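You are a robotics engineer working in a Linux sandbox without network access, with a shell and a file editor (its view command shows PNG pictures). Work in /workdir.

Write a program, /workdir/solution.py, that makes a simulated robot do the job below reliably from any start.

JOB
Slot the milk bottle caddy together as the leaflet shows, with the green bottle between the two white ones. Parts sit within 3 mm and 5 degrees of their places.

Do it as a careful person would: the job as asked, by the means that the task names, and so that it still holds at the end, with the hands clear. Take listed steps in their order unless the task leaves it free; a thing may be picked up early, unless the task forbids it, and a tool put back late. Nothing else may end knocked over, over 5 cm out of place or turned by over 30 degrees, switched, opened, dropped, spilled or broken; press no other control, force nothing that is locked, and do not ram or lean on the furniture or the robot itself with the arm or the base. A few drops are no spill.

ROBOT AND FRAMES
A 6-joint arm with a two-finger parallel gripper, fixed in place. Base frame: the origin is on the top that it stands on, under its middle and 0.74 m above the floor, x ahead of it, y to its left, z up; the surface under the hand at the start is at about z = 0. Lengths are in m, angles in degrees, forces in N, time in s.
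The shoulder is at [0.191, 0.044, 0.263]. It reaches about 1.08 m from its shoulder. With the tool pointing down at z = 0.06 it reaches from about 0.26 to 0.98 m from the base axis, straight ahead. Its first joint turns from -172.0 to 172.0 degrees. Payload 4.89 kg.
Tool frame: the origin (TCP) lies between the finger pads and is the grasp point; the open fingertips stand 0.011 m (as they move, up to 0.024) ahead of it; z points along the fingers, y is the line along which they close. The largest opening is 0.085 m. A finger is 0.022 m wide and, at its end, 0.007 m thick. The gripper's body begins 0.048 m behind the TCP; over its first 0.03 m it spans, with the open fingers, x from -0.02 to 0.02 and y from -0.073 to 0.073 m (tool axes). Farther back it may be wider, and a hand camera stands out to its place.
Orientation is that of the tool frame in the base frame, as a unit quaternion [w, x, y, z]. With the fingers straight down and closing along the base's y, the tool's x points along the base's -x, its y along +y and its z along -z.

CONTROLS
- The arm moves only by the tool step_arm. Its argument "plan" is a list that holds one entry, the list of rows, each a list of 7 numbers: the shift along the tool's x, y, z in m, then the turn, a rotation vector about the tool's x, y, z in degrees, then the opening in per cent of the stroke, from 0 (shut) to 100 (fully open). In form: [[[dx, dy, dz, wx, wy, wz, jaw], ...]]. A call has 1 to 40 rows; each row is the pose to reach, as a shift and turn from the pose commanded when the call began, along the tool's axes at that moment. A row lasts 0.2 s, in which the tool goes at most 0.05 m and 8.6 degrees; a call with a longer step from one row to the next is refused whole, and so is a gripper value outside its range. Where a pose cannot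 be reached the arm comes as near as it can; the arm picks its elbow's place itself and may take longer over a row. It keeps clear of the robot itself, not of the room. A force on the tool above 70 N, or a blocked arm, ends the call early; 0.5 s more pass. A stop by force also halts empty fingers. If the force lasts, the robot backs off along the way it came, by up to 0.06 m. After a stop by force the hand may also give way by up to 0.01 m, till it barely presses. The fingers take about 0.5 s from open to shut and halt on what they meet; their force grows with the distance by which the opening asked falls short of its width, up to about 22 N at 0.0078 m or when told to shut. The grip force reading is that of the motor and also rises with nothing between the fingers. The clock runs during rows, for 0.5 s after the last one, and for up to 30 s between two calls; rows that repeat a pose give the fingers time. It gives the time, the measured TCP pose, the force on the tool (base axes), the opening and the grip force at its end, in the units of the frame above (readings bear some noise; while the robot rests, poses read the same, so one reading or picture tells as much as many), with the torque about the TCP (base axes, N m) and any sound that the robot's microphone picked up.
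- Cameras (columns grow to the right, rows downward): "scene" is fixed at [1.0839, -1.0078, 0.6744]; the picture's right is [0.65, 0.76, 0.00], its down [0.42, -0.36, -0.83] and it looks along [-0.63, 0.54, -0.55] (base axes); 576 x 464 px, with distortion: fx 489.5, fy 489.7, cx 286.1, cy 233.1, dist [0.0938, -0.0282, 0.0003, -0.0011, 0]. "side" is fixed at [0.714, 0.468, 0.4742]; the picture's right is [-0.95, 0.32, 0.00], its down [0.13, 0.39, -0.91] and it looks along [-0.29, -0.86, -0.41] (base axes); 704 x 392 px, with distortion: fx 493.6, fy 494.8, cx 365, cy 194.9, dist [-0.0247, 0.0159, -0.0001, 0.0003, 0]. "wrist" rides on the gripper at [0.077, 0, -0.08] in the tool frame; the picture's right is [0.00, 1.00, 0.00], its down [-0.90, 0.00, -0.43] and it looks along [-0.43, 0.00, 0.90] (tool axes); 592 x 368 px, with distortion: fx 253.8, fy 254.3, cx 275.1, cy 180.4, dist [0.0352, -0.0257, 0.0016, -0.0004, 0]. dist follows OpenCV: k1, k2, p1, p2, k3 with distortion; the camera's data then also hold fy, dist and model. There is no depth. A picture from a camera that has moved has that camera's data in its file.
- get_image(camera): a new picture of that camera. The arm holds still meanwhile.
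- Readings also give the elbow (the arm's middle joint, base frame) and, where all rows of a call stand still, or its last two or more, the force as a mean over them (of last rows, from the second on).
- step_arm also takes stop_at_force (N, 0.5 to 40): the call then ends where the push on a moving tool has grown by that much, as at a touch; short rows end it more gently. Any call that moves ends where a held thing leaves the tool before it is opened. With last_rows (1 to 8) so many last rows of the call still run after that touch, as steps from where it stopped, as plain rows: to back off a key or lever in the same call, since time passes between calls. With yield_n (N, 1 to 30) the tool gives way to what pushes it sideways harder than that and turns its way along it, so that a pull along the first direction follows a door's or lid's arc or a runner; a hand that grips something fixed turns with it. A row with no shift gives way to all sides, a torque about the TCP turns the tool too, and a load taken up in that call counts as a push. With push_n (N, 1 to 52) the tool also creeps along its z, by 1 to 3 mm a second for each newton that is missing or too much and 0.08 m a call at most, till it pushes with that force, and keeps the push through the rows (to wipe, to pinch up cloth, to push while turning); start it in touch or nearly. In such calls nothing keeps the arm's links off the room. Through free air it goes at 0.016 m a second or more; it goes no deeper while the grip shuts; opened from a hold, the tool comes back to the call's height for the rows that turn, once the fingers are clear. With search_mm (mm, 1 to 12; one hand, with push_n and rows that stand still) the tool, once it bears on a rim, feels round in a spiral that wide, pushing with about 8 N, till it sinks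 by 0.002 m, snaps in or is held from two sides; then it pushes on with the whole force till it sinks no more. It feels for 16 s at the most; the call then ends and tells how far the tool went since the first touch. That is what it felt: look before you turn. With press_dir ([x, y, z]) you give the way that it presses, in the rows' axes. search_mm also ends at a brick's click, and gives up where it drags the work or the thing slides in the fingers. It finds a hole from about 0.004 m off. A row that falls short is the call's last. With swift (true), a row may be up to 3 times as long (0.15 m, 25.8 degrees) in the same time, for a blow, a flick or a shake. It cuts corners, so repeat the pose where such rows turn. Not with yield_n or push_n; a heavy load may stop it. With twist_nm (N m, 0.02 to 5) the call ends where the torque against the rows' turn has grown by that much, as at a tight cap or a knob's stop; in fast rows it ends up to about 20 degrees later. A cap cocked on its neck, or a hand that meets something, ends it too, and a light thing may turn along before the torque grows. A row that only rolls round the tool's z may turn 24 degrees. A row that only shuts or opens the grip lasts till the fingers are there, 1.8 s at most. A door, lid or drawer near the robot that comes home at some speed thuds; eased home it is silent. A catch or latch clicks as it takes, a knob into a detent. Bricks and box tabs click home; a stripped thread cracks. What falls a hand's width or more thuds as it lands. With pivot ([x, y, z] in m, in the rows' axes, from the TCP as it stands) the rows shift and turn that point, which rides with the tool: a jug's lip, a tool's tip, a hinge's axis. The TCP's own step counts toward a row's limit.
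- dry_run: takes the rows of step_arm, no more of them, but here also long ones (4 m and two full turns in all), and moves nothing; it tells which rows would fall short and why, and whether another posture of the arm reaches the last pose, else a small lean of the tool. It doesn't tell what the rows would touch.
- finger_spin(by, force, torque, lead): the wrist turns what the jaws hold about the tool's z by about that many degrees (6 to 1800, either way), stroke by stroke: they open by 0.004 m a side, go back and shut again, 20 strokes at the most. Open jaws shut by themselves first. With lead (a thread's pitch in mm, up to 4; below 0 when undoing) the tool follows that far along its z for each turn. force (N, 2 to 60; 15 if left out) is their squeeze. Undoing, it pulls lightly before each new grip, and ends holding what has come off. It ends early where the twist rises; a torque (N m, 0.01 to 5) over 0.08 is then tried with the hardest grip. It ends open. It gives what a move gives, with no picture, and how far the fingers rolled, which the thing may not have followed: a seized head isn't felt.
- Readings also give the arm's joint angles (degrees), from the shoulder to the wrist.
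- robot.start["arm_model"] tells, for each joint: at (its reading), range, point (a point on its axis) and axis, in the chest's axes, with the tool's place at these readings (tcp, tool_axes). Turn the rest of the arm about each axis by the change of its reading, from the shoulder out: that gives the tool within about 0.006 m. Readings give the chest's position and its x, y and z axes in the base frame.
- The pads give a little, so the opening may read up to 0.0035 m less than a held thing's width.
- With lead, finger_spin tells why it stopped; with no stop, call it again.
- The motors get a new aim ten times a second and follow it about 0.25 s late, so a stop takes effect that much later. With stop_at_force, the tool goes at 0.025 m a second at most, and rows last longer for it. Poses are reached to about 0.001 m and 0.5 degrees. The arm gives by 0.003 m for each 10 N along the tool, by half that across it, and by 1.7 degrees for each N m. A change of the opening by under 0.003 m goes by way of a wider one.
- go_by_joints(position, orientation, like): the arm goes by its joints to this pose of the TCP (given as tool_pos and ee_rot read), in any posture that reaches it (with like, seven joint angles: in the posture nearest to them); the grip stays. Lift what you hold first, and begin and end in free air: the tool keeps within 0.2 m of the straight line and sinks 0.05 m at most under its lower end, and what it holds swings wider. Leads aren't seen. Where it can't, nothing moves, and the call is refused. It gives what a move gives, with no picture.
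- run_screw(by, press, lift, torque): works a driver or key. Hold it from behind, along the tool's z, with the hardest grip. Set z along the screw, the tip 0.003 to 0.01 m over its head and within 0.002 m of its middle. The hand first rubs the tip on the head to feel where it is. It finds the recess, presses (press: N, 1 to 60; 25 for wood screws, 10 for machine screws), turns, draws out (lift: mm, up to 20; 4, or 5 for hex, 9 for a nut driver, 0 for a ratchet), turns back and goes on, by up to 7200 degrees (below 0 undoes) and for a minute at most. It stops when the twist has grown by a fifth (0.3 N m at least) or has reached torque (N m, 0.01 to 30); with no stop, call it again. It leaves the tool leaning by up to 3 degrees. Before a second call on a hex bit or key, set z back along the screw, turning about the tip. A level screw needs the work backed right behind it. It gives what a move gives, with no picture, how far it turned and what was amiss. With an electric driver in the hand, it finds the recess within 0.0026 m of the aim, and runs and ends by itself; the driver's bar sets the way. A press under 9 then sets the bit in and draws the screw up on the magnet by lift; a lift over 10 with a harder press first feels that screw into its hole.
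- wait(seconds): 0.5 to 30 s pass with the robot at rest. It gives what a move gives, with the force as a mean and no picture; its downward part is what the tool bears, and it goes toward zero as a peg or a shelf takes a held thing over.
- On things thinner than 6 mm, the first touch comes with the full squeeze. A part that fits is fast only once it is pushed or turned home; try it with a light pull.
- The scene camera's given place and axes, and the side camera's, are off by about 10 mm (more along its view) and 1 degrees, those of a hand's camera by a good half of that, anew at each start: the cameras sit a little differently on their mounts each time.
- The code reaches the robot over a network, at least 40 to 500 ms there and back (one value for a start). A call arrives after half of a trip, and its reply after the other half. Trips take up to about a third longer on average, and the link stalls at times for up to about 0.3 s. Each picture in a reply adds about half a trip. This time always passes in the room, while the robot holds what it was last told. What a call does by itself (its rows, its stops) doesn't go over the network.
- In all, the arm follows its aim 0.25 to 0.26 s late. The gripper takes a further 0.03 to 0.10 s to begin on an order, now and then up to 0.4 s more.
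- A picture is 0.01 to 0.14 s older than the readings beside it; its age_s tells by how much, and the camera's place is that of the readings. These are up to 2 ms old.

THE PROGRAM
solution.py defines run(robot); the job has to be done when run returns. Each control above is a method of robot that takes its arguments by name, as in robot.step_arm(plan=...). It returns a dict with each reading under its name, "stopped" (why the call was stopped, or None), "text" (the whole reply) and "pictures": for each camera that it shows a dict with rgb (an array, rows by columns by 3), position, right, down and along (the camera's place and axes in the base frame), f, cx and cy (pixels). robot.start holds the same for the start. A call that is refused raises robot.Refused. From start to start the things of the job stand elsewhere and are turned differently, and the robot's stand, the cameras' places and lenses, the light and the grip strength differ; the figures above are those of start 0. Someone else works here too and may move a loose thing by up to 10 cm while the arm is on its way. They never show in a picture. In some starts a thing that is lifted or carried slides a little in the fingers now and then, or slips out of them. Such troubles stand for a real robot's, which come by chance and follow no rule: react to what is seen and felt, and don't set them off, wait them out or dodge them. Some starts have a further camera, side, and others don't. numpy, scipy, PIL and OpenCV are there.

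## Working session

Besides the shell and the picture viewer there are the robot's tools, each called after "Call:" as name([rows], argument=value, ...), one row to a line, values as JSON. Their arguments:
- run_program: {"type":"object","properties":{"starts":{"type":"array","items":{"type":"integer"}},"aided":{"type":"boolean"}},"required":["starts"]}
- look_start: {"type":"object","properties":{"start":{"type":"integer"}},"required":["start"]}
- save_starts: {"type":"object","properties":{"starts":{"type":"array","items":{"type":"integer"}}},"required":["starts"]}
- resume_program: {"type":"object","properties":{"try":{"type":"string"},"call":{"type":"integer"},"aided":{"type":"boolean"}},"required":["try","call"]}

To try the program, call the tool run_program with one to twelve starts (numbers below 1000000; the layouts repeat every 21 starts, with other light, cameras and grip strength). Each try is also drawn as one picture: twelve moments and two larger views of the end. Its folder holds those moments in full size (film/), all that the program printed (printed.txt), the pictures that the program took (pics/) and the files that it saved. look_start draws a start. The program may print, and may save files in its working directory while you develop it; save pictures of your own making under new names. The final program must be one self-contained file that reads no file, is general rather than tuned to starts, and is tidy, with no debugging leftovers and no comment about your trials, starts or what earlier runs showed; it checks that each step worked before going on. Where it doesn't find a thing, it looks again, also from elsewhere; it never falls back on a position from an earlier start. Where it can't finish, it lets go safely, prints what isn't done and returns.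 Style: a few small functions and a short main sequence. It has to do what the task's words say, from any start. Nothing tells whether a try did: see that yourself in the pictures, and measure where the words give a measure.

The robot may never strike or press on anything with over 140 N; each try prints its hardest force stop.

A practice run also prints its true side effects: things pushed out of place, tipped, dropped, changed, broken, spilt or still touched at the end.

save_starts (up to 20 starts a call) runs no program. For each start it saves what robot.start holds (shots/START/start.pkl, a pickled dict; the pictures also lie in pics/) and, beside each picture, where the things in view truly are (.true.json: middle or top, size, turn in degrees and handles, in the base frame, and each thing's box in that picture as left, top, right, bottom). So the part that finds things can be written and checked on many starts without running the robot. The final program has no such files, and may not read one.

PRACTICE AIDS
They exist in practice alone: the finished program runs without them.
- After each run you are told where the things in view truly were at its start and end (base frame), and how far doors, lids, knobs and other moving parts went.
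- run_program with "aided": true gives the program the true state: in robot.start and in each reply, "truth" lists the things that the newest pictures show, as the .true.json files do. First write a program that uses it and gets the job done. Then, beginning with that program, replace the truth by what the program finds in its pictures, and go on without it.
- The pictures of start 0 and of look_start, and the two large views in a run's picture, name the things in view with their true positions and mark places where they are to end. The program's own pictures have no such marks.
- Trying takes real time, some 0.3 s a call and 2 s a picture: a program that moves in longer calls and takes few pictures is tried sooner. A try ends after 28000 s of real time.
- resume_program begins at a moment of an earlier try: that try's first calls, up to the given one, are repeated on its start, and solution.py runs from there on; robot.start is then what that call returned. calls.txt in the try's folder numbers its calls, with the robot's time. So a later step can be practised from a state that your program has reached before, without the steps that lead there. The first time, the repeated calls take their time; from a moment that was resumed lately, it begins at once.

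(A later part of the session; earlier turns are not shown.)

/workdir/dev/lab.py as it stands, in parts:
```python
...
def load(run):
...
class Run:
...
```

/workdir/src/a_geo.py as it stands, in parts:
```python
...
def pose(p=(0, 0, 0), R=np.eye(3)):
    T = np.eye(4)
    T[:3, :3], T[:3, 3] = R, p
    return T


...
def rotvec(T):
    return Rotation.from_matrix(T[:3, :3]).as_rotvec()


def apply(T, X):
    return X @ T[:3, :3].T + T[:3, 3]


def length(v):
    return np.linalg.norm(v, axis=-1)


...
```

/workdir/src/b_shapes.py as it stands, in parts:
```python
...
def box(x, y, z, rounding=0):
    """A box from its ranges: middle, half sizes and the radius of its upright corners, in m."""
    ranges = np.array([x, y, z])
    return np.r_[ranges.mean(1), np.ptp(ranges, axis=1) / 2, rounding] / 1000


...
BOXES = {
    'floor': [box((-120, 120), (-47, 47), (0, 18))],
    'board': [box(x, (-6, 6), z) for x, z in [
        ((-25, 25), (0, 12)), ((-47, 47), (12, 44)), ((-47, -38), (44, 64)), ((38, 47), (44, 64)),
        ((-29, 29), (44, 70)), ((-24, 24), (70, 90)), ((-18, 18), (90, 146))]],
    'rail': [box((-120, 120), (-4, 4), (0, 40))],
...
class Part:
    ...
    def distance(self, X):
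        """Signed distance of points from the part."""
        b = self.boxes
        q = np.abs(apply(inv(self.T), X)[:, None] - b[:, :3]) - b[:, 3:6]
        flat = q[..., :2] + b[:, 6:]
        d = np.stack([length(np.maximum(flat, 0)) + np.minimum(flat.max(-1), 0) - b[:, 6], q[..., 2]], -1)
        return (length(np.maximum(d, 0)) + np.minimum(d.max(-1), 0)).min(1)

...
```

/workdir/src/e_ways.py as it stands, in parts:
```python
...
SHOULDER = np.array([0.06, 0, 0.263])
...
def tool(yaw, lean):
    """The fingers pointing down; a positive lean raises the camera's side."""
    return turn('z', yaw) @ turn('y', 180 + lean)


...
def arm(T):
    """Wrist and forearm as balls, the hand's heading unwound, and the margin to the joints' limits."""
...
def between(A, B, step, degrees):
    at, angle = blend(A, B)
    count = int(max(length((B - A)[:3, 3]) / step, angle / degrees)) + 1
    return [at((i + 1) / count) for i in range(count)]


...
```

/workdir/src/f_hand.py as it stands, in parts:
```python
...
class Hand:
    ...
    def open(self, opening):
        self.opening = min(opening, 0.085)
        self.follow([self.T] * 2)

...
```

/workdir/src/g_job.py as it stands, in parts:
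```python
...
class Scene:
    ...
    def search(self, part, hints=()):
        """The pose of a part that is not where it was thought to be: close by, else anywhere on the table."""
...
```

```bash
cd /workdir && cat dev/lab.py dev/res.py dev/show.py dev/calls.py; ls runs runs/010_start3 runs/010_start3/film; nproc
```

```text
import sys,pickle,glob,time,os
for f in sorted(glob.glob('/workdir/src/[a-y]_*.py')): exec(compile(open(f).read(),f,'exec'))
np.set_printoptions(precision=2,suppress=True,linewidth=200)
def from_truth(t):
    n=t['name']; c=np.array(t['centre']); Y=turn('z',t['yaw'])
    if n=='caddy floor': return Part('floor',pose(c)@Y@mm(z=-9),'walnut')
    if n=='caddy end board':
        if t['tilt']>45: return Part('board',pose(c)@Y@turn('z',180)@turn('x',90)@mm(z=-73),'walnut')
        return Part('board',pose(c)@Y@mm(z=-73),'walnut')
    if n=='caddy side rail': return Part('rail',pose(c)@Y@mm(z=-20),'white')
    if n=='caddy handle': return Part('handle',pose(c)@Y@mm(z=-11),'oak')
    if 'bottle' in n: return Part('bottle',pose(c)@mm(z=-50),n.split()[0])
    if n=='caddy leaflet': return Part('leaflet',pose([c[0],c[1],0.001+(t['tilt']>0)*0.01])@Y@mm(y=-96)@turn('x',-36))
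def load(run):
    L=pickle.load(open(f'/workdir/runs/{run}/log.pkl','rb')); V=[]; gap=0.085; seen={}
    for i,(n,kw,r) in enumerate(L):
        if not isinstance(r,dict): continue
        gap=r.get('finger_gap',gap)
        if n=='get_image':
            p=dict(r['pictures']['wrist']); p['rgb']=cv2.imdecode(p['rgb'],1)
            v=View(p,gap,np.eye(4)); v.call=i; v.truth=r.get('truth',[]); V.append(v)
        if len(V)<=8:
            for t in r.get('truth',[]): seen.setdefault((t['name'],tuple(np.round(t['centre'],2))),t)
    return V,[p for p in map(from_truth,seen.values()) if p]
def draw(v,parts,others=(),k=2,mask=True):
    im=cv2.resize(np.clip(v.rgb*170,0,255).astype(np.uint8)[...,::-1],None,fx=k,fy=k,interpolation=cv2.INTER_CUBIC)
    if mask:
        c,_=cv2.findContours(cv2.resize((1-v.clear).astype(np.uint8),None,fx=k,fy=k),cv2.RETR_LIST,cv2.CHAIN_APPROX_SIMPLE); cv2.drawContours(im,c,-1,(255,0,0),1)
    for p in parts:
        if p.kind not in EDGES:
            for b in BOXES[p.kind]:
                X=np.array([b[:3]+b[3:6]*np.array(s) for s in [(-1,0,-1),(1,0,-1),(1,0,1),(-1,0,1),(-1,0,-1)]]); X=np.vstack([np.linspace(a,c,60) for a,c in zip(X,X[1:])])
                for u in v.project(apply(p.T,X)):
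                    if np.abs(u).max()<2000: cv2.circle(im,tuple(((u+.5)*k-.5).round().astype(int).tolist()),1,(255,0,255),-1)
            continue
        t=trace(v,p,[q for q in list(parts)+list(others) if q is not p],2)
        if t:
            s=(t.weights*np.exp(-.5*(t.offsets/.8)**2)).max(1)
            for u,a in zip(t.pixels,s): cv2.circle(im,tuple((((u+.5)*k-.5)*16).round().astype(int).tolist()),14,(0,255,0) if a>.3 else (0,0,255),-1,cv2.LINE_AA,4)
    cv2.putText(im,str(getattr(v,'call','')),(5,20),0,.7,(0,255,255),2)
    return im
def sheet(ims,cols,f='/tmp/m1.png'):
    ims=list(ims)
    while len(ims)%cols: ims.append(ims[0]*0)
    cv2.imwrite(f,np.vstack([np.hstack(ims[i:i+cols]) for i in range(0,len(ims),cols)]))
STARTS=[0,1,3,4,5,6,8,9,12,14,15,19]
class Run:
    def __init__(s,run):
        s.L=pickle.load(open(f'/workdir/runs/{run}/log.pkl','rb')); st,s.fits=pickle.load(open(f'/workdir/runs/{run}/fits.pkl','rb')); s.st={x[0]:x for x in st}
        s.fix,s.white=st[-1][3],st[-1][4]
    def gap(s,i):
        while 'finger_gap' not in s.L[i][2]: i-=1
        return s.L[i][2]['finger_gap']
    def view(s,i):
        p=dict(s.L[i][2]['pictures']['wrist']); p['rgb']=cv2.imdecode(p['rgb'],1)
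        v=View(p,s.gap(i),s.fix,s.white); v.call=i; v.truth=s.L[i][2].get('truth',[])
        h=s.st[i][2]; v.held=[Part(h[0],h[2],h[1])] if h else []
        return v
    def parts(s,i): return [Part(k,T,c) for k,c,T in s.st[i][1]]
    def fitted(s,i):
        """parts after the fits made at call i"""
        out=[]
        for f in s.fits:
            if f[0]==i: out+=[Part(k,f[7]@T,c) for k,c,T in f[1]]
        return out
import sys,glob,re
for d in sorted(glob.glob(f'/workdir/runs/{sys.argv[1]}_*')):
    print('==',d.split('/')[-1])
    for l in open(d+'/trace.txt'):
        l=l.rstrip()
        m=re.search(r'-> (\d\.\d\d) d',l); e=re.search(r'err \[(.*?)\]',l); f=re.search(r'feel left \[(.*?)\]',l)
        odd=any(w in l for w in ('raised','stop','SOUND','let_go','search','False'+' fix'))
        if m and float(m.group(1))<float(sys.argv[2] if len(sys.argv)>2 else .3): odd=True
        if e and max(abs(float(x)) for x in e.group(1).split())>(5 if 'held' in l else 3): odd=True
        if f and float(f.group(1).split()[2])>11: odd=True
        if 'pick ====' in l: last=l.split('====')[1]
        if odd: print('  ',l[:150],'<'+last if 'feel' in l else '')
exec(open('/workdir/dev/lab.py').read())
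R=Run(sys.argv[1]); ims=[]; k=float(sys.argv[3]) if len(sys.argv)>3 else 1
for i in eval(sys.argv[2]):
    v=R.view(i); v.held=[]
    ims.append(draw(v,R.fitted(i) or R.parts(i),k=k) if len(sys.argv)<5 else draw(v,[],k=k,mask=False))
sheet(ims,1 if k>=2 or len(ims)==1 else 2 if len(ims)<7 else 3)
import pickle,sys,numpy as np
np.set_printoptions(precision=3,suppress=True,linewidth=220)
L=pickle.load(open(f'/workdir/runs/{sys.argv[1]}/log.pkl','rb'))
for i in range(int(sys.argv[2]),min(len(L),int(sys.argv[3])+1)):
    n,kw,r=L[i]
    p=kw.get('plan',[[]])[0]
    extra=[l for l in r.get('text','').split('\n') if l.split(':')[0] not in ('t','tool_pos','ee_rot','ft_force','wrist_torque','finger_gap','grasp_force','joint angles','elbow','chest position','chest axes')]
    ja=[l for l in r.get('text','').split('\n') if l.startswith('joint angles')]
    print(i,n,len(p),np.array(p[-1]) if p else '',{k:v for k,v in kw.items() if k!='plan'},'->',r.get('t'),r.get('tool_pos'),r.get('ee_rot'),r.get('finger_gap'),r.get('ft_force'),ja[0][13:] if ja else '',[e[:int(sys.argv[4]) if len(sys.argv)>4 else 150] for e in extra] if n!='get_image' else '')
runs:
002_start1
003_start7
004_start7
005_start0
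006_start7
007_start0
007_start1
007_start12
007_start14
007_start15
007_start19
007_start3
007_start4
007_start5
007_start6
007_start8
007_start9
008_start7
009_start0
009_start7
010_start0
010_start3
010_start4
010_start8

runs/010_start3:
calls.txt
film
film.png
fits.pkl
log.pkl
pics
printed.txt
solution.py
trace.txt

runs/010_start3/film:
00_0s.png
01_29s.png
02_60s.png
03_88s.png
04_114s.png
05_137s.png
06_173s.png
07_203s.png
08_257s.png
09_318s.png
10_374s.png
11_445s.png
2
```

```bash
cd /workdir && python3 dev/calls.py 010_start3 133 139 300; python3 dev/show.py 010_start3 "[131,133]" 1.2; cp runs/010_start3/film/07_203s.png /tmp/f1.png; python3 -c "
from PIL import Image; print(Image.open('/tmp/f1.png').size)"; ls runs/010_start3/pics | sed -n 1,10p; ls runs/010_start3/pics | wc -l
```

```text
133 get_image 0  {'camera': 'wrist'} -> None None None None None  
134 step_arm 3 [-0.016  0.003  0.017 -0.215 -0.1    0.098 61.176] {} -> 204.6 [0.3158, -0.3696, 0.0666] [-0.274, -0.647, 0.66, -0.268] 0.052 [-0.3, -1.4, -0.3]  [-61.7, 46.7, 0.0, 146.1, 233.8, 110.4, -158.2] ["joints allow a turn about the tool's z of: [330.0, -10.0]"]
135 step_arm 1 [-0.001 -0.002 -0.001  0.     0.     0.    61.176] {} -> 205.4 [0.3179, -0.368, 0.0664] [-0.274, -0.647, 0.66, -0.268] 0.052 [0.4, -0.3, 0.2]  [-61.2, 46.7, 0.0, 146.0, 233.6, 110.7, -157.9] ["joints allow a turn about the tool's z of: [330.0, -10.0]"]
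136 step_arm 1 [ 0.     0.     0.     0.     0.     0.    61.176] {} -> 206.2 [0.3182, -0.3688, 0.0674] [-0.274, -0.647, 0.66, -0.268] 0.052 [0.8, 0.0, -0.5]  [-61.2, 46.4, 0.0, 146.0, 233.3, 110.7, -157.9] ["joints allow a turn about the tool's z of: [330.0, -10.0]"]
137 step_arm 12 [-0.017 -0.     0.017  0.     0.     0.    61.176] {'stop_at_force': 4} -> 207.6 [0.3176, -0.3682, 0.0617] [-0.274, -0.647, 0.66, -0.268] 0.052 [-0.3, -0.3, -0.3]  [-61.2, 47.8, 0.0, 145.7, 234.4, 110.7, -157.9] ["out of reach, approached as far as the arm can: row 4 (row 4: the arm would meet the robot's body; short by 0.003 m and 0.0 degrees)", "joints allow a turn about the tool's z of: [330.0, -10.0]"]
138 step_arm 2 [ 0.    -0.     0.     0.     0.     0.    70.588] {} -> 208.8 [0.3176, -0.3682, 0.0616] [-0.274, -0.647, 0.66, -0.268] 0.0601 [0.5, -0.2, 0.5]  [-61.2, 47.8, 0.0, 145.7, 234.4, 110.7, -157.9] ['mean force: [-0.09, -0.02, -0.25]', "joints allow a turn about the tool's z of: [330.0, -10.0]"]
139 step_arm 4 [ 0.021  0.    -0.021  0.     0.     0.    70.588] {} -> 210.2 [0.3183, -0.3687, 0.0912] [-0.274, -0.647, 0.659, -0.268] 0.0601 [0.0, 0.5, -0.2]  [-61.2, 40.6, 0.0, 147.1, 228.6, 110.7, -157.9] ["joints allow a turn about the tool's z of: [330.0, -10.0]"]
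(640, 400)
000_scene.json
000_scene.png
000_side.json
000_side.png
000_wrist.json
000_wrist.png
003_wrist.json
003_wrist.png
005_wrist.json
005_wrist.png
172
```

View /workdir/runs/010_start3/film.png

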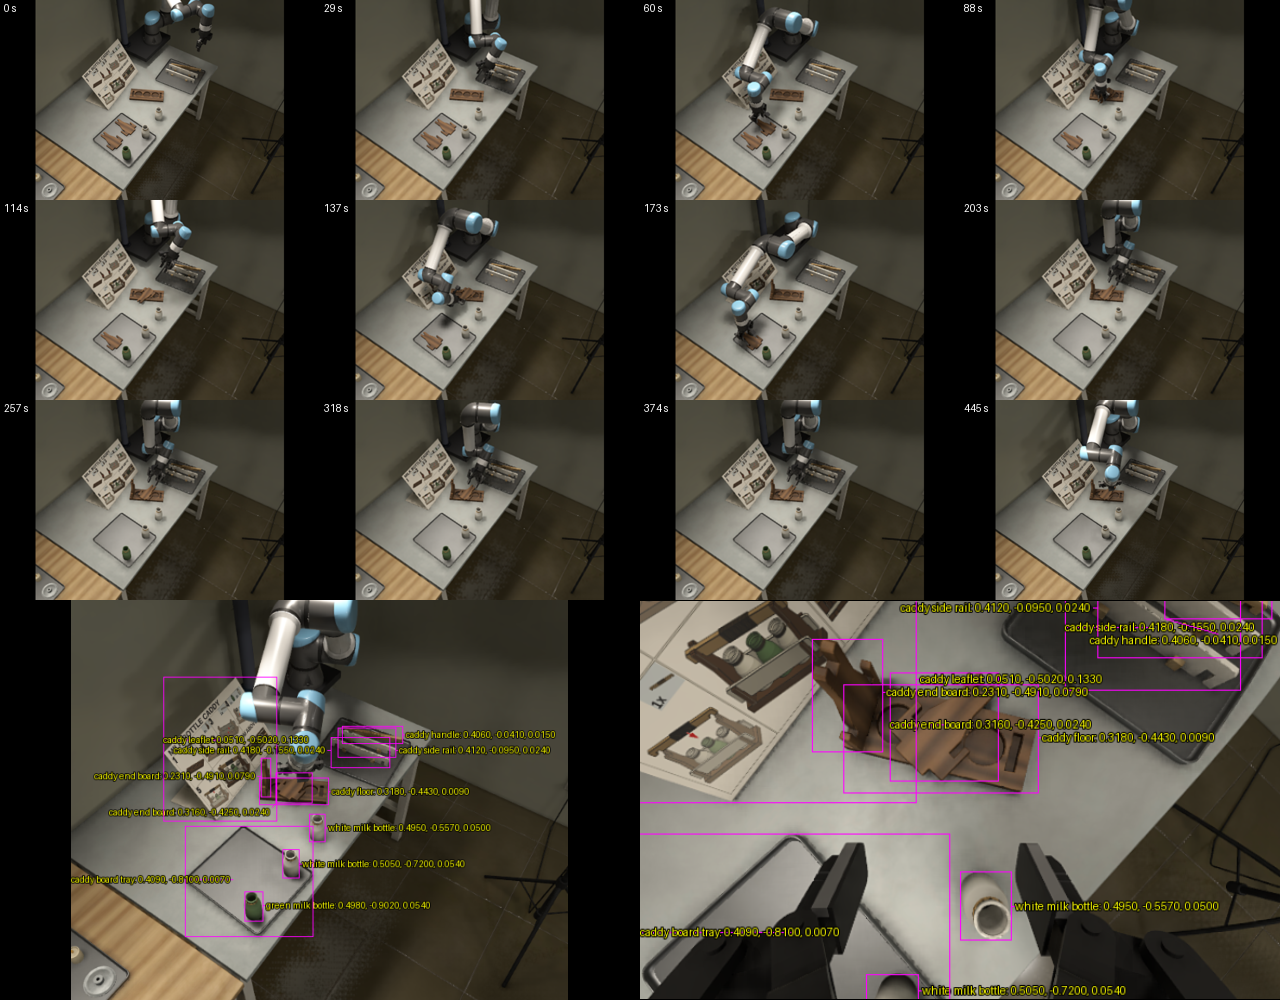

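```bash
cd /workdir && cat src/a_geo.py src/b_shapes.py src/c_vision.py src/d_find.py src/e_ways.py src/f_hand.py > solution.py && cat >> solution.py <<'EOF'

import pickle, time
def run(robot):
    hand = Hand(robot); rng = np.random.default_rng(1); out = []
    print(robot.start['arm_model'])
    while len(out) < 900:
        T = pose(rng.uniform((0.12, -0.95, 0.02), (0.55, 0.1, 0.3))) @ tool(rng.uniform(-180, 180), rng.uniform(-50, 50))
        if arm(T)[2] < 0.3: continue
        path = between(hand.T, T, 0.04, 8)
        if len(path) > 40: continue
        rows = []
        prev = None
        for P in path:
            S = inv(hand.T) @ P
            rows.append([*S[:3, 3].tolist(), *np.degrees(rotvec(S)).tolist(), 100])
        if max(length(r[3:6]) for r in rows) > 170: continue
        r = robot.dry_run(plan=[rows])
        if len(out) < 4: print(r)
        out.append((path, r['text']))
    pickle.dump(out, open('dry.pkl', 'wb'))
EOF
```

```text
(no output)
```

Call:
run_program(starts=[3], aided=true)

```text
start 3: the program ran to its end; ended at 97 s after 900 calls; force stops 0; side effects: none; picture: runs/011_start3/film.png
truly, at the start (base frame, m): caddy floor middle [0.317, -0.443, 0.009], turned 29.0 degrees; caddy end board middle [0.344, -0.87, 0.01], turned 86.0 degrees; caddy side rail middle [0.418, -0.155, 0.024], turned -174.0 degrees; caddy end board middle [0.352, -0.742, 0.01], turned 86.0 degrees; caddy side rail middle [0.412, -0.095, 0.024], turned -174.0 degrees; caddy handle middle [0.406, -0.041, 0.015], turned -161.0 degrees; white milk bottle middle [0.495, -0.557, 0.05], turned -122.0 degrees; green milk bottle middle [0.498, -0.902, 0.054], turned 176.0 degrees; white milk bottle middle [0.505, -0.72, 0.054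], turned 42.0 degrees; caddy rail tray middle [0.416, -0.135, 0.009], turned 96.0 degrees
truly, at the end (base frame, m): caddy floor middle [0.317, -0.443, 0.009], turned 29.0 degrees; caddy end board middle [0.344, -0.87, 0.01], turned 86.0 degrees; caddy side rail middle [0.418, -0.155, 0.024], turned -174.0 degrees; caddy end board middle [0.352, -0.742, 0.01], turned 86.0 degrees; caddy side rail middle [0.412, -0.095, 0.024], turned -174.0 degrees; caddy handle middle [0.406, -0.041, 0.015], turned -161.0 degrees; white milk bottle middle [0.495, -0.557, 0.05], turned -122.0 degrees; green milk bottle middle [0.498, -0.902, 0.054], turned 176.0 degrees; white milk bottle middle [0.505, -0.72, 0.054], turned 42.0 degrees; caddy rail tray middle [0.416, -0.135, 0.009], turned 96.0 degrees
0, 'tilt': 90, 'foot_top_z': [0.004, 0.016]}, {'name': 'caddy side rail', 'centre': [0.412, -0.095, 0.024], 'size': [0.24, 0.008, 0.04], 'yaw': -174.0, 'tilt': 0, 'foot_top_z': [0.004, 0.044]}, {'name': 'caddy handle', 'centre': [0.406, -0.041, 0.015], 'size': [0.24, 0.012, 0.022], 'yaw': -161.0, 'tilt': 0, 'foot_top_z': [0.004, 0.026]}, {'name': 'white milk bottle', 'centre': [0.495, -0.557, 0.05], 'size': [0.05, 0.05, 0.1], 'yaw': -122.0, 'tilt': 0, 'foot_top_z': [0.0, 0.1]}, {'name': 'green milk bottle', 'centre': [0.498, -0.902, 0.054], 'size': [0.05, 0.05, 0.1], 'yaw': 176.0, 'tilt': 0, 'foot_top_z': [0.004, 0.104]}, {'name': 'white milk bottle', 'centre': [0.505, -0.72, 0.054], 'size': [0.05, 0.05, 0.1], 'yaw': 42.0, 'tilt': 0, 'foot_top_z': [0.004, 0.104]}, {'name': 'caddy rail tray', 'centre': [0.416, -0.135, 0.009], 'size': [0.27, 0.31, 0.018], 'yaw': 96.0, 'tilt': 0, 'foot_top_z': [0.0, 0.018]}], 'pictures': {}}
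{'stopped': None, 'text': 'every row is in reach', 'every row is in reach': '', 'truth': [{'name': 'caddy floor', 'centre': [0.317, -0.443, 0.009], 'size': [0.24, 0.094, 0.018], 'yaw': 29.0, 'tilt': 0, 'foot_top_z': [0.0, 0.018]}, {'name': 'caddy end board', 'centre': [0.344, -0.87, 0.01], 'size': [0.094, 0.012, 0.146], 'yaw': 86.0, 'tilt': 90, 'foot_top_z': [0.004, 0.016]}, {'name': 'caddy side rail', 'centre': [0.418, -0.155, 0.024], 'size': [0.24, 0.008, 0.04], 'yaw': -174.0, 'tilt': 0, 'foot_top_z': [0.004, 0.044]}, {'name': 'caddy end board', 'centre': [0.352, -0.742, 0.01], 'size': [0.094, 0.012, 0.146], 'yaw': 86.0, 'tilt': 90, 'foot_top_z': [0.004, 0.016]}, {'name': 'caddy side rail', 'centre': [0.412, -0.095, 0.024], 'size': [0.24, 0.008, 0.04], 'yaw': -174.0, 'tilt': 0, 'foot_top_z': [0.004, 0.044]}, {'name': 'caddy handle', 'centre': [0.406, -0.041, 0.015], 'size': [0.24, 0.012, 0.022], 'yaw': -161.0, 'tilt': 0, 'foot_top_z': [0.004, 0.026]}, {'name': 'white milk bottle', 'centre': [0.495, -0.557, 0.05], 'size': [0.05, 0.05, 0.1], 'yaw': -122.0, 'tilt': 0, 'foot_top_z': [0.0, 0.1]}, {'name': 'green milk bottle', 'centre': [0.498, -0.902, 0.054], 'size': [0.05, 0.05, 0.1], 'yaw': 176.0, 'tilt': 0, 'foot_top_z': [0.004, 0.104]}, {'name': 'white milk bottle', 'centre': [0.505, -0.72, 0.054], 'size': [0.05, 0.05, 0.1], 'yaw': 42.0, 'tilt': 0, 'foot_top_z': [0.004, 0.104]}, {'name': 'caddy rail tray', 'centre': [0.416, -0.135, 0.009], 'size': [0.27, 0.31, 0.018], 'yaw': 96.0, 'tilt': 0, 'foot_top_z': [0.0, 0.018]}], 'pictures': {}}
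```

```bash
cd /workdir && head -c 1800 runs/011_start3/printed.txt; echo; cat > /tmp/d1.py <<'EOF'
exec(open('/workdir/dev/lab.py').read())
import re,collections
D=pickle.load(open('/workdir/runs/011_start3/dry.pkl','rb'))
c=collections.Counter(re.sub(r'[\d.]+','#',t)[:200] for p,t in D)
for k,v in c.most_common(12): print(v,k)
print([t for p,t in D if 'body' in t][:5])
EOF
python3 /tmp/d1.py
```

```text
{'at': [-24.01, -2.4, 0.0, 117.18, 114.78, 90.0, -23.98], 'range': [[-170.0, 170.0], [-95.0, 112.0], [0.0, 0.0], [2.0, 164.0], [-66.0, 273.0], [-170.0, 170.0], [-175.0, 175.0]], 'point': [[0.06, 0.0, 0.0], [0.1162, 0.1261, 0.0], [0.1162, 0.1261, 0.0], [0.0466, 0.0136, 0.4247], [0.3717, -0.1312, 0.2604], [0.4234, -0.0152, 0.2604], [0.5147, -0.0559, 0.1604]], 'axis': [[0.0, 0.0, 1.0], [0.4069, 0.9135, 0.0], [0.0, 0.0, 0.0], [0.4069, 0.9135, 0.0], [-0.4069, -0.9135, 0.0], [-0.9135, 0.4069, -0.0001], [0.0001, 0.0, -1.0]], 'slides': [False, False, False, False, False, False, False], 'tcp': [0.5147, -0.0559, 0.0183], 'tool_axes': [[-1.0, 0.0006, -0.0001], [0.0006, 1.0, 0.0], [0.0001, 0.0, -1.0]]}
{'stopped': None, 'text': 'every row is in reach', 'every row is in reach': '', 'truth': [{'name': 'caddy floor', 'centre': [0.317, -0.443, 0.009], 'size': [0.24, 0.094, 0.018], 'yaw': 29.0, 'tilt': 0, 'foot_top_z': [0.0, 0.018]}, {'name': 'caddy end board', 'centre': [0.344, -0.87, 0.01], 'size': [0.094, 0.012, 0.146], 'yaw': 86.0, 'tilt': 90, 'foot_top_z': [0.004, 0.016]}, {'name': 'caddy side rail', 'centre': [0.418, -0.155, 0.024], 'size': [0.24, 0.008, 0.04], 'yaw': -174.0, 'tilt': 0, 'foot_top_z': [0.004, 0.044]}, {'name': 'caddy end board', 'centre': [0.352, -0.742, 0.01], 'size': [0.094, 0.012, 0.146], 'yaw': 86.0, 'tilt': 90, 'foot_top_z': [0.004, 0.016]}, {'name': 'caddy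 side rail', 'centre': [0.412, -0.095, 0.024], 'size': [0.24, 0.008, 0.04], 'yaw': -174.0, 'tilt': 0, 'foot_top_z': [0.004, 0.044]}, {'name': 'caddy handle', 'centre': [0.406, -0.041, 0.015], 'size': [0.24, 0.012, 0.022], 'yaw': -161.0, 'tilt': 0, 'foot_top_z': [0.004, 0.026]}, {'name': 'white milk bottle', 'centre': [0.495, -0.557, 0.05], 'size': [0.05, 0.05, 0.1], 'yaw': -122.0, 'tilt': 0, 'foot_top_z': [0
880 every row is in reach
3 would fall short: row #, # (row #: the arm would meet the robot's body; short by # m and # degrees; no clear posture reaches the last pose from here; it does with the tool turned by [-#, #, -#] degree
3 would fall short: row #, # (row #: the arm would meet the robot's body; short by # m and # degrees; no clear posture reaches the last pose from here; it does with the tool turned by [#, #, #] degrees 
3 would fall short: row #, #, # (row #: the arm would meet the robot's body; short by # m and # degrees; no clear posture reaches the last pose from here; it does with the tool turned by [-#, #, #] degr
2 would fall short: row #, #, #, #, # (row #: the arm would meet the robot's body; short by # m and # degrees; no clear posture reaches the last pose from here; it does with the tool turned by [#, #, #]
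1 would fall short: row #, #, #, #, #, #, #, #, #, #, #, # (row #: the arm would meet the robot's body; short by # m and # degrees; no clear posture reaches the last pose from here; it does with the too
1 would fall short: row #, # (row #: the arm would meet the robot's body; short by # m and # degrees; no clear posture reaches the last pose from here; it does with the tool turned by [#, -#, #] degrees
1 would fall short: row #, #, # (row #: the arm would meet the robot's body; short by # m and # degrees; no clear posture reaches the last pose from here; it does with the tool turned by [-#, #, -#] deg
1 would fall short: row #, #, #, #, #, #, #, #, #, #, # (row #: the arm would meet the robot's body; short by # m and # degrees; no clear posture reaches the last pose from here; it does with the tool t
1 would fall short: row #, #, #, # (row #: the arm would meet the robot's body; short by # m and # degrees; no clear posture reaches the last pose from here; it does with the tool turned by [-#, #, #] d
1 would fall short: row # (row #: the arm would meet the robot's body; short by # m and # degrees; no clear posture reaches the last pose from here; it does with the tool turned by [-#, #, -#] degrees a
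1 would fall short: row # (row #: the arm would meet the robot's body; short by # m and # degrees; no clear posture reaches the last pose from here; it does with the tool turned by [-#, #, #] degrees ab
["would fall short: row 14, 15, 16, 17, 18, 19, 20, 21, 22, 23, 24, 25 (row 14: the arm would meet the robot's body; short by 0.011 m and 4.0 degrees; no clear posture reaches the last pose from here; it does with the tool turned by [20.0, 9.0, -20.0] degrees about the base axes)", "would fall short: row 12, 13 (row 12: the arm would meet the robot's body; short by 0.004 m and 0.0 degrees; no clear posture reaches the last pose from here; it does with the tool turned by [-9.0, 11.0, -5.0] degrees about the base axes)", "would fall short: row 22, 23 (row 22: the arm would meet the robot's body; short by 0.009 m and 4.0 degrees; no clear posture reaches the last pose from here; it does with the tool turned by [7.0, -8.0, 11.0] degrees about the base axes)", "would fall short: row 24, 25, 26 (row 24: the arm would meet the robot's body; short by 0.009 m and 7.0 degrees; no clear posture reaches the last pose from here; it does with the tool turned by [-11.0, 7.0, -7.0] degrees about the base axes)", "would fall short: row 12, 13, 14, 15, 16, 17, 18, 19, 20, 21, 22 (row 12: the arm would meet the robot's body; short by 0.007 m and 2.0 degrees; no clear posture reaches the last pose from here; it does with the tool turned by [13.0, 0.0, -8.0] degrees about the base axes)"]
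```

View /workdir/runs/011_start3/pics/000_scene.png

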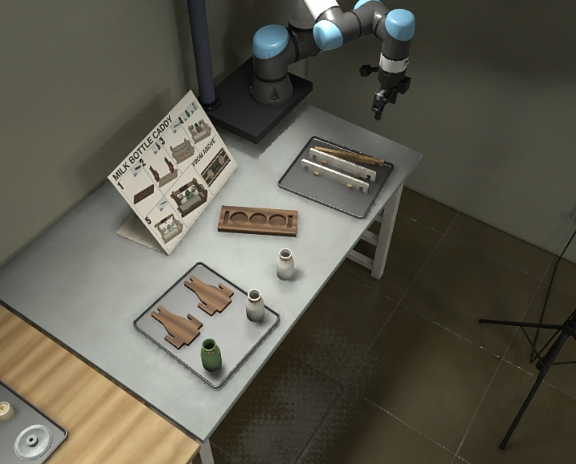

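```bash
cd /workdir && cat > /tmp/d1.py <<'EOF'
exec(open('/workdir/dev/lab.py').read())
import re,collections,json
D=pickle.load(open('/workdir/runs/011_start3/dry.pkl','rb'))
bad=[];good=[]
for p,t in D:
    m=re.search(r'\(row (\d+):',t)
    if m:
        i=int(m.group(1))-1; bad.append(p[i]); good+=p[max(0,i-4):i-1]
        L=arm(p[i])[0]
        print('body' in t, 'tcp',p[i][:3,3].round(2),'wrist',L[0,:3].round(2),'bend',L[3,:3].round(2),'fore',L[7,:3].round(2),'elbow',L[-1,:3].round(2), re.search(r'short by [\d.]+ m',t).group(0))
    else: good+=p[-3:]
pickle.dump((good,bad),open('/tmp/gb.pkl','wb'))
R=Run('010_start3')
def TT(r):
    w,x,y,z=r['ee_rot']; return pose(r['tool_pos'],Rotation.from_quat([x,y,z,w]).as_matrix())
L8=pickle.load(open('/workdir/runs/010_start8/log.pkl','rb'))
for T in (TT(R.L[137][2]),TT(L8[24][2]),TT(L8[26][2])):
    L=arm(T)[0]; print('tcp',T[:3,3].round(2),'wrist',L[0,:3].round(2),'bend',L[3,:3].round(2),'fore',L[7,:3].round(2),'elbow',L[-1,:3].round(2))
j=json.load(open('/workdir/runs/011_start3/pics/000_scene.json')); print(j)
def ray(u,v):
    x=cv2.undistortPoints(np.array([[[u,v]]],float),np.array([[j['f'],0,j['cx']],[0,j['fy'],j['cy']],[0,0,1]]),np.array(j['dist']))[0,0]
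    return np.array(j['right'])*x[0]+np.array(j['down'])*x[1]+np.array(j['along'])
for name,u,v in [('plate front right',261,139),('plate front left',312,84),('pole foot',207,106),('base',272,97)]:
    for z in (0.02,0.05,0.1):
        r=ray(u,v); print(name,z,(np.array(j['position'])+r*(z-j['position'][2])/r[2]).round(3))
EOF
python3 /tmp/d1.py
```

```text
True tcp [ 0.31 -0.18  0.14] wrist [ 0.31 -0.09  0.37] bend [ 0.23 -0.    0.33] fore [ 0.13 -0.1   0.33] elbow [0.04 0.04 0.69] short by 0.011 m
True tcp [ 0.2  -0.37  0.18] wrist [ 0.09 -0.38  0.39] bend [ 0.12 -0.26  0.41] fore [-0.02 -0.23  0.41] elbow [0.07 0.03 0.69] short by 0.004 m
True tcp [0.37 0.03 0.04] wrist [0.28 0.17 0.22] bend [0.17 0.15 0.16] fore [0.2  0.01 0.17] elbow [0.41 0.06 0.5 ] short by 0.009 m
True tcp [0.34 0.08 0.22] wrist [ 0.22 -0.01  0.41] bend [0.16 0.1  0.42] fore [0.04 0.02 0.42] elbow [-0.13  0.37  0.35] short by 0.009 m
True tcp [ 0.32 -0.25  0.14] wrist [ 0.28 -0.16  0.37] bend [ 0.23 -0.06  0.31] fore [ 0.11 -0.13  0.32] elbow [ 0.07 -0.    0.69] short by 0.007 m
True tcp [ 0.2  -0.22  0.11] wrist [ 0.17 -0.36  0.3 ] bend [ 0.18 -0.25  0.37] fore [ 0.03 -0.26  0.36] elbow [ 0.06 -0.03  0.69] short by 0.009 m
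True tcp [ 0.17 -0.3   0.19] wrist [-0.   -0.27  0.35] bend [ 0.08 -0.18  0.41] fore [-0.04 -0.09  0.4 ] elbow [0.17 0.12 0.66] short by 0.01 m
True tcp [ 0.2  -0.22  0.24] wrist [ 0.08 -0.31  0.44] bend [ 0.12 -0.2   0.5 ] fore [-0.02 -0.16  0.49] elbow [0.13 0.17 0.65] short by 0.005 m
True tcp [ 0.17 -0.33  0.05] wrist [ 0.03 -0.45  0.21] bend [ 0.07 -0.36  0.3 ] fore [-0.08 -0.32  0.29] elbow [-0.   -0.17  0.65] short by 0.013 m
True tcp [ 0.3  -0.09  0.24] wrist [ 0.23 -0.07  0.47] bend [0.19 0.05 0.43] fore [ 0.05 -0.01  0.44] elbow [-0.06  0.36  0.45] short by 0.003 m
True tcp [ 0.26 -0.21  0.12] wrist [ 0.18 -0.24  0.34] bend [ 0.19 -0.11  0.36] fore [ 0.04 -0.11  0.36] elbow [0.08 0.12 0.67] short by 0.026 m
True tcp [0.3  0.01 0.28] wrist [ 0.29 -0.17  0.44] bend [ 0.25 -0.08  0.52] fore [ 0.12 -0.16  0.51] elbow [-0.03  0.18  0.64] short by 0.011 m
True tcp [ 0.22 -0.35  0.1 ] wrist [ 0.07 -0.4   0.29] bend [ 0.11 -0.28  0.33] fore [-0.03 -0.25  0.33] elbow [ 0.04 -0.09  0.68] short by 0.005 m
True tcp [ 0.3  -0.11  0.22] wrist [ 0.18 -0.23  0.41] bend [ 0.19 -0.12  0.47] fore [ 0.04 -0.12  0.46] elbow [0.08 0.24 0.62] short by 0.015 m
True tcp [ 0.29 -0.15  0.28] wrist [ 0.2  -0.07  0.49] bend [0.19 0.04 0.43] fore [0.05 0.02 0.44] elbow [0.04 0.41 0.38] short by 0.009 m
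True tcp [ 0.2  -0.36  0.07] wrist [ 0.06 -0.39  0.27] bend [ 0.1  -0.28  0.31] fore [-0.04 -0.24  0.31] elbow [ 0.03 -0.11  0.67] short by 0.029 m
True tcp [ 0.26 -0.19  0.27] wrist [ 0.13 -0.12  0.46] bend [ 0.21 -0.03  0.48] fore [0.09 0.06 0.48] elbow [0.34 0.31 0.31] short by 0.035 m
True tcp [ 0.15 -0.36  0.21] wrist [-0.01 -0.45  0.37] bend [ 0.04 -0.36  0.45] fore [-0.1  -0.31  0.44] elbow [ 0.05 -0.04  0.69] short by 0.005 m
True tcp [ 0.17 -0.31  0.14] wrist [ 0.06 -0.35  0.35] bend [ 0.11 -0.24  0.39] fore [-0.03 -0.2   0.38] elbow [0.08 0.03 0.69] short by 0.024 m
True tcp [ 0.19 -0.29  0.3 ] wrist [ 0.02 -0.31  0.47] bend [ 0.08 -0.21  0.53] fore [-0.05 -0.14  0.52] elbow [0.17 0.16 0.64] short by 0.039 m
tcp [ 0.32 -0.37  0.06] wrist [ 0.33 -0.21  0.24] bend [ 0.28 -0.12  0.16] fore [ 0.16 -0.2   0.17] elbow [ 0.22 -0.27  0.55]
tcp [ 0.17 -0.42  0.15] wrist [ 0.04 -0.44  0.35] bend [ 0.08 -0.32  0.38] fore [-0.06 -0.28  0.38] elbow [ 0.04 -0.06  0.68]
tcp [ 0.17 -0.42  0.15] wrist [ 0.04 -0.44  0.36] bend [ 0.09 -0.32  0.39] fore [-0.06 -0.28  0.38] elbow [ 0.05 -0.05  0.68]
{'position': [1.0549, -1.4049, 1.4612], 'right': [0.8318, 0.5551, 0.0], 'down': [0.4306, -0.6453, -0.6309], 'along': [-0.3502, 0.5248, -0.7758], 'f': 609.6, 'cx': 286.1, 'cy': 233.1, 'fy': 609.8, 'dist': [0.0938, -0.0282, 0.0003, -0.0011, 0], 'model': 'radial', 'age_s': 0.033}
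plate front right 0.02 [ 0.1  -0.13  0.02]
plate front right 0.05 [ 0.12 -0.15  0.05]
plate front right 0.1 [ 0.15 -0.2   0.1 ]
plate front left 0.02 [0.08 0.23 0.02]
plate front left 0.05 [0.1  0.19 0.05]
plate front left 0.1 [0.14 0.14 0.1 ]
pole foot 0.02 [-0.17 -0.09  0.02]
pole foot 0.05 [-0.14 -0.12  0.05]
pole foot 0.1 [-0.1  -0.17  0.1 ]
base 0.02 [0.   0.08 0.02]
base 0.05 [0.02 0.05 0.05]
base 0.1 [ 0.06 -0.    0.1 ]
```

```bash
cd /workdir && cat > /tmp/d2.py <<'EOF'
exec(open('/workdir/dev/lab.py').read())
good,bad=pickle.load(open('/tmp/gb.pkl','rb'))
def TT(r):
    w,x,y,z=r['ee_rot']; return pose(r['tool_pos'],Rotation.from_quat([x,y,z,w]).as_matrix())
L8=pickle.load(open('/workdir/runs/010_start8/log.pkl','rb')); L3=pickle.load(open('/workdir/runs/010_start3/log.pkl','rb'))
bad+=[TT(L3[137][2]),TT(L8[24][2]),TT(L8[26][2])]
BOXES['plate']=[box((-170,150),(-200,200),(0,100))]
BOXES['pole']=[box((-125,-75),(-195,-145),(0,1500),25)]
P=[Part('plate',np.eye(4)),Part('pole',np.eye(4))]
def f(T):
    L,h,m=arm(T); return m,[(p.distance(L[:,:3])-L[:,3]).min() for p in P], length(L[7,:3]-SHOULDER)
for T in bad:
    m,d,r=f(T); print('margin %.2f'%m,np.round(d,3),'reach %.3f'%r)
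G=np.array([[m,*d,r] for m,d,r in map(f,good)])
print(len(G)); 
for c in (1,2): print(np.sort(G[G[:,0]>.15][:,c])[:25].round(3))
print(np.sort(G[:,3])[:30].round(3))
EOF
python3 /tmp/d2.py
python3 - <<'EOF'
import cv2,numpy as np,glob
fs=sorted(glob.glob('/workdir/shots/*/pics/*scene.png'))[:20]
ims=[]
for f in fs:
    im=cv2.resize(cv2.imread(f),(320,258)); cv2.putText(im,f.split('/')[3],(5,20),0,.7,(0,255,255),2); ims.append(im)
while len(ims)%5: ims.append(ims[0]*0)
cv2.imwrite('/tmp/m1.png',np.vstack([np.hstack(ims[i:i+5]) for i in range(0,len(ims),5)]))
EOF
```

```text
margin -0.15 [0.19 0.17] reach 0.143
margin 2.75 [0.27 0.03] reach 0.288
margin 0.41 [0.02 0.28] reach 0.171
margin 0.16 [0.24 0.16] reach 0.158
margin -0.04 [0.17 0.14] reach 0.149
margin 0.94 [0.22 0.09] reach 0.277
margin 0.89 [0.22 0.03] reach 0.195
margin 1.00 [0.31 0.01] reach 0.292
margin 3.28 [0.18 0.03] reach 0.345
margin 0.51 [0.29 0.15] reach 0.176
margin -0.06 [0.21 0.08] reach 0.148
margin 0.52 [0.33 0.16] reach 0.303
margin 2.48 [0.19 0.04] reach 0.274
margin 1.06 [0.27 0.08] reach 0.234
margin 0.52 [0.27 0.17] reach 0.176
margin 2.32 [0.17 0.03] reach 0.266
margin 1.40 [0.25 0.17] reach 0.223
margin 3.75 [0.32 0.01] reach 0.393
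margin 1.98 [0.24 0.01] reach 0.249
margin 2.51 [ 0.34 -0.01] reach 0.313
margin 1.51 [0.02 0.19] reach 0.243
margin 3.49 [0.24 0.03] reach 0.325
margin 3.54 [0.25 0.03] reach 0.327
2700
[0.05 0.06 0.07 0.07 0.07 0.07 0.08 0.09 0.09 0.09 0.09 0.1  0.1  0.1  0.1  0.1  0.1  0.1  0.11 0.11 0.11 0.11 0.11 0.12 0.12]
[0.03 0.04 0.04 0.04 0.04 0.04 0.04 0.05 0.05 0.05 0.05 0.05 0.05 0.05 0.05 0.05 0.05 0.05 0.05 0.05 0.06 0.06 0.06 0.06 0.06]
[0.17 0.17 0.17 0.17 0.17 0.18 0.18 0.18 0.18 0.18 0.18 0.18 0.18 0.18 0.18 0.18 0.18 0.18 0.18 0.18 0.18 0.18 0.18 0.18 0.18 0.18 0.18 0.18 0.18 0.18]
```

View /tmp/m1.png

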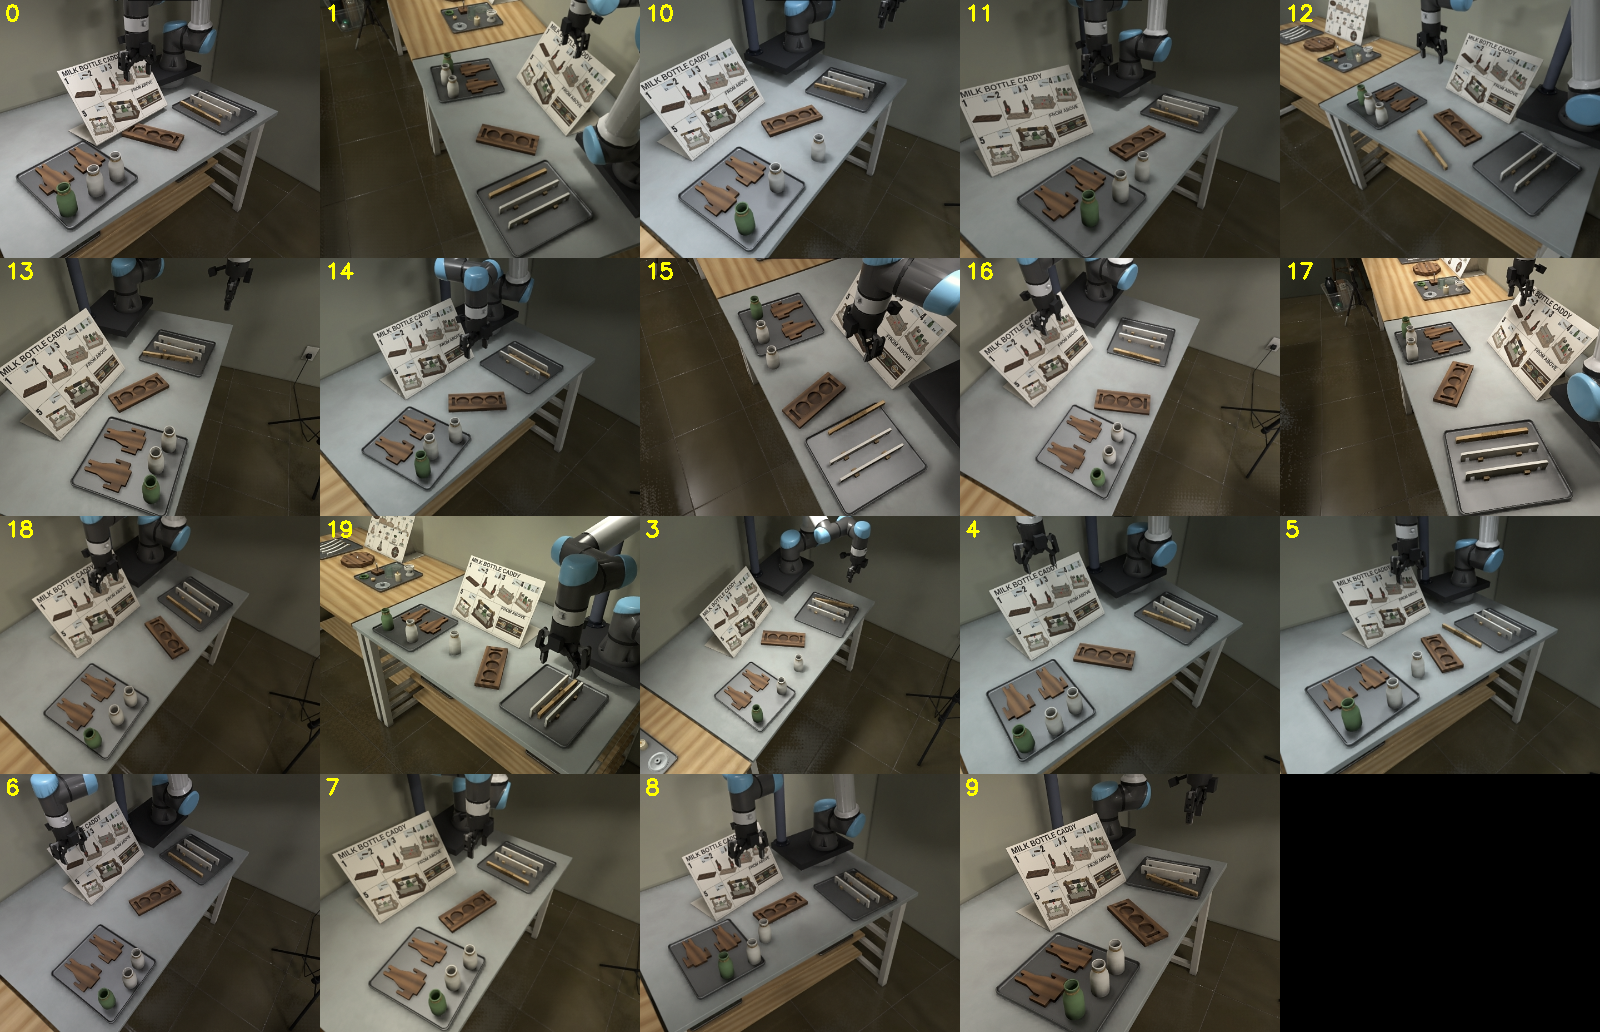

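```bash
cd /workdir && cat >> /tmp/d2.py <<'EOF'
print('----')
def g(T):
    z = T[:3, 2]
    wrist = T[:3, 3] - 0.242 * z - SHOULDER
    first = np.arctan2(wrist[1], wrist[0]) - np.arcsin(min(1, 0.134 / np.hypot(*wrist[:2])))
    across = np.array([-np.sin(first), np.cos(first), 0])
    L=arm(T)[0]; elbow=L[-1,:3]
    upper=np.linspace(SHOULDER,elbow,12)+0.138*across
    H=apply(T,np.array([[0,0,0],[0.077,0,-0.096],[0,0,-0.12]]))
    return [length(upper-h).min() for h in H]+[length(upper-L[0,:3]).min(),length(upper-L[3,:3]).min(), np.hypot(*wrist[:2]), abs(across@z)]
for T in bad:
    m,d,r=f(T)
    if min(d)>0.045: print('margin %.2f'%m,'reach %.3f'%r,np.round(g(T),3).tolist())
G=np.array([g(T) for T in good]); print(np.sort(G,0)[:8].round(3).tolist())
EOF
python3 /tmp/d2.py | sed -n '/----/,$p'
```

```text
----
margin -0.15 reach 0.143 [0.326, 0.219, 0.261, 0.243, 0.117, 0.257, 0.238]
margin 0.16 reach 0.158 [0.161, 0.177, 0.11, 0.172, 0.143, 0.152, 0.611]
margin -0.04 reach 0.149 [0.354, 0.232, 0.281, 0.239, 0.124, 0.264, 0.028]
margin 0.94 reach 0.277 [0.262, 0.201, 0.281, 0.35, 0.235, 0.367, 0.06]
margin 0.51 reach 0.176 [0.178, 0.103, 0.164, 0.238, 0.152, 0.172, 0.262]
margin -0.06 reach 0.148 [0.253, 0.236, 0.209, 0.243, 0.122, 0.253, 0.318]
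margin 0.52 reach 0.303 [0.128, 0.204, 0.201, 0.309, 0.264, 0.278, 0.36]
margin 1.06 reach 0.234 [0.151, 0.189, 0.173, 0.265, 0.207, 0.249, 0.443]
margin 0.52 reach 0.176 [0.189, 0.098, 0.172, 0.24, 0.152, 0.151, 0.362]
margin 1.40 reach 0.223 [0.138, 0.051, 0.124, 0.203, 0.204, 0.138, 0.587]
[[0.156, 0.108, 0.163, 0.219, 0.14, 0.175, 0.0], [0.171, 0.114, 0.183, 0.222, 0.143, 0.18, 0.0], [0.172, 0.123, 0.184, 0.224, 0.145, 0.188, 0.0], [0.182, 0.146, 0.187, 0.226, 0.146, 0.189, 0.0], [0.183, 0.163, 0.19, 0.24, 0.146, 0.196, 0.0], [0.185, 0.163, 0.19, 0.241, 0.149, 0.203, 0.0], [0.188, 0.164, 0.191, 0.243, 0.149, 0.203, 0.0], [0.189, 0.166, 0.199, 0.243, 0.15, 0.208, 0.001]]
```

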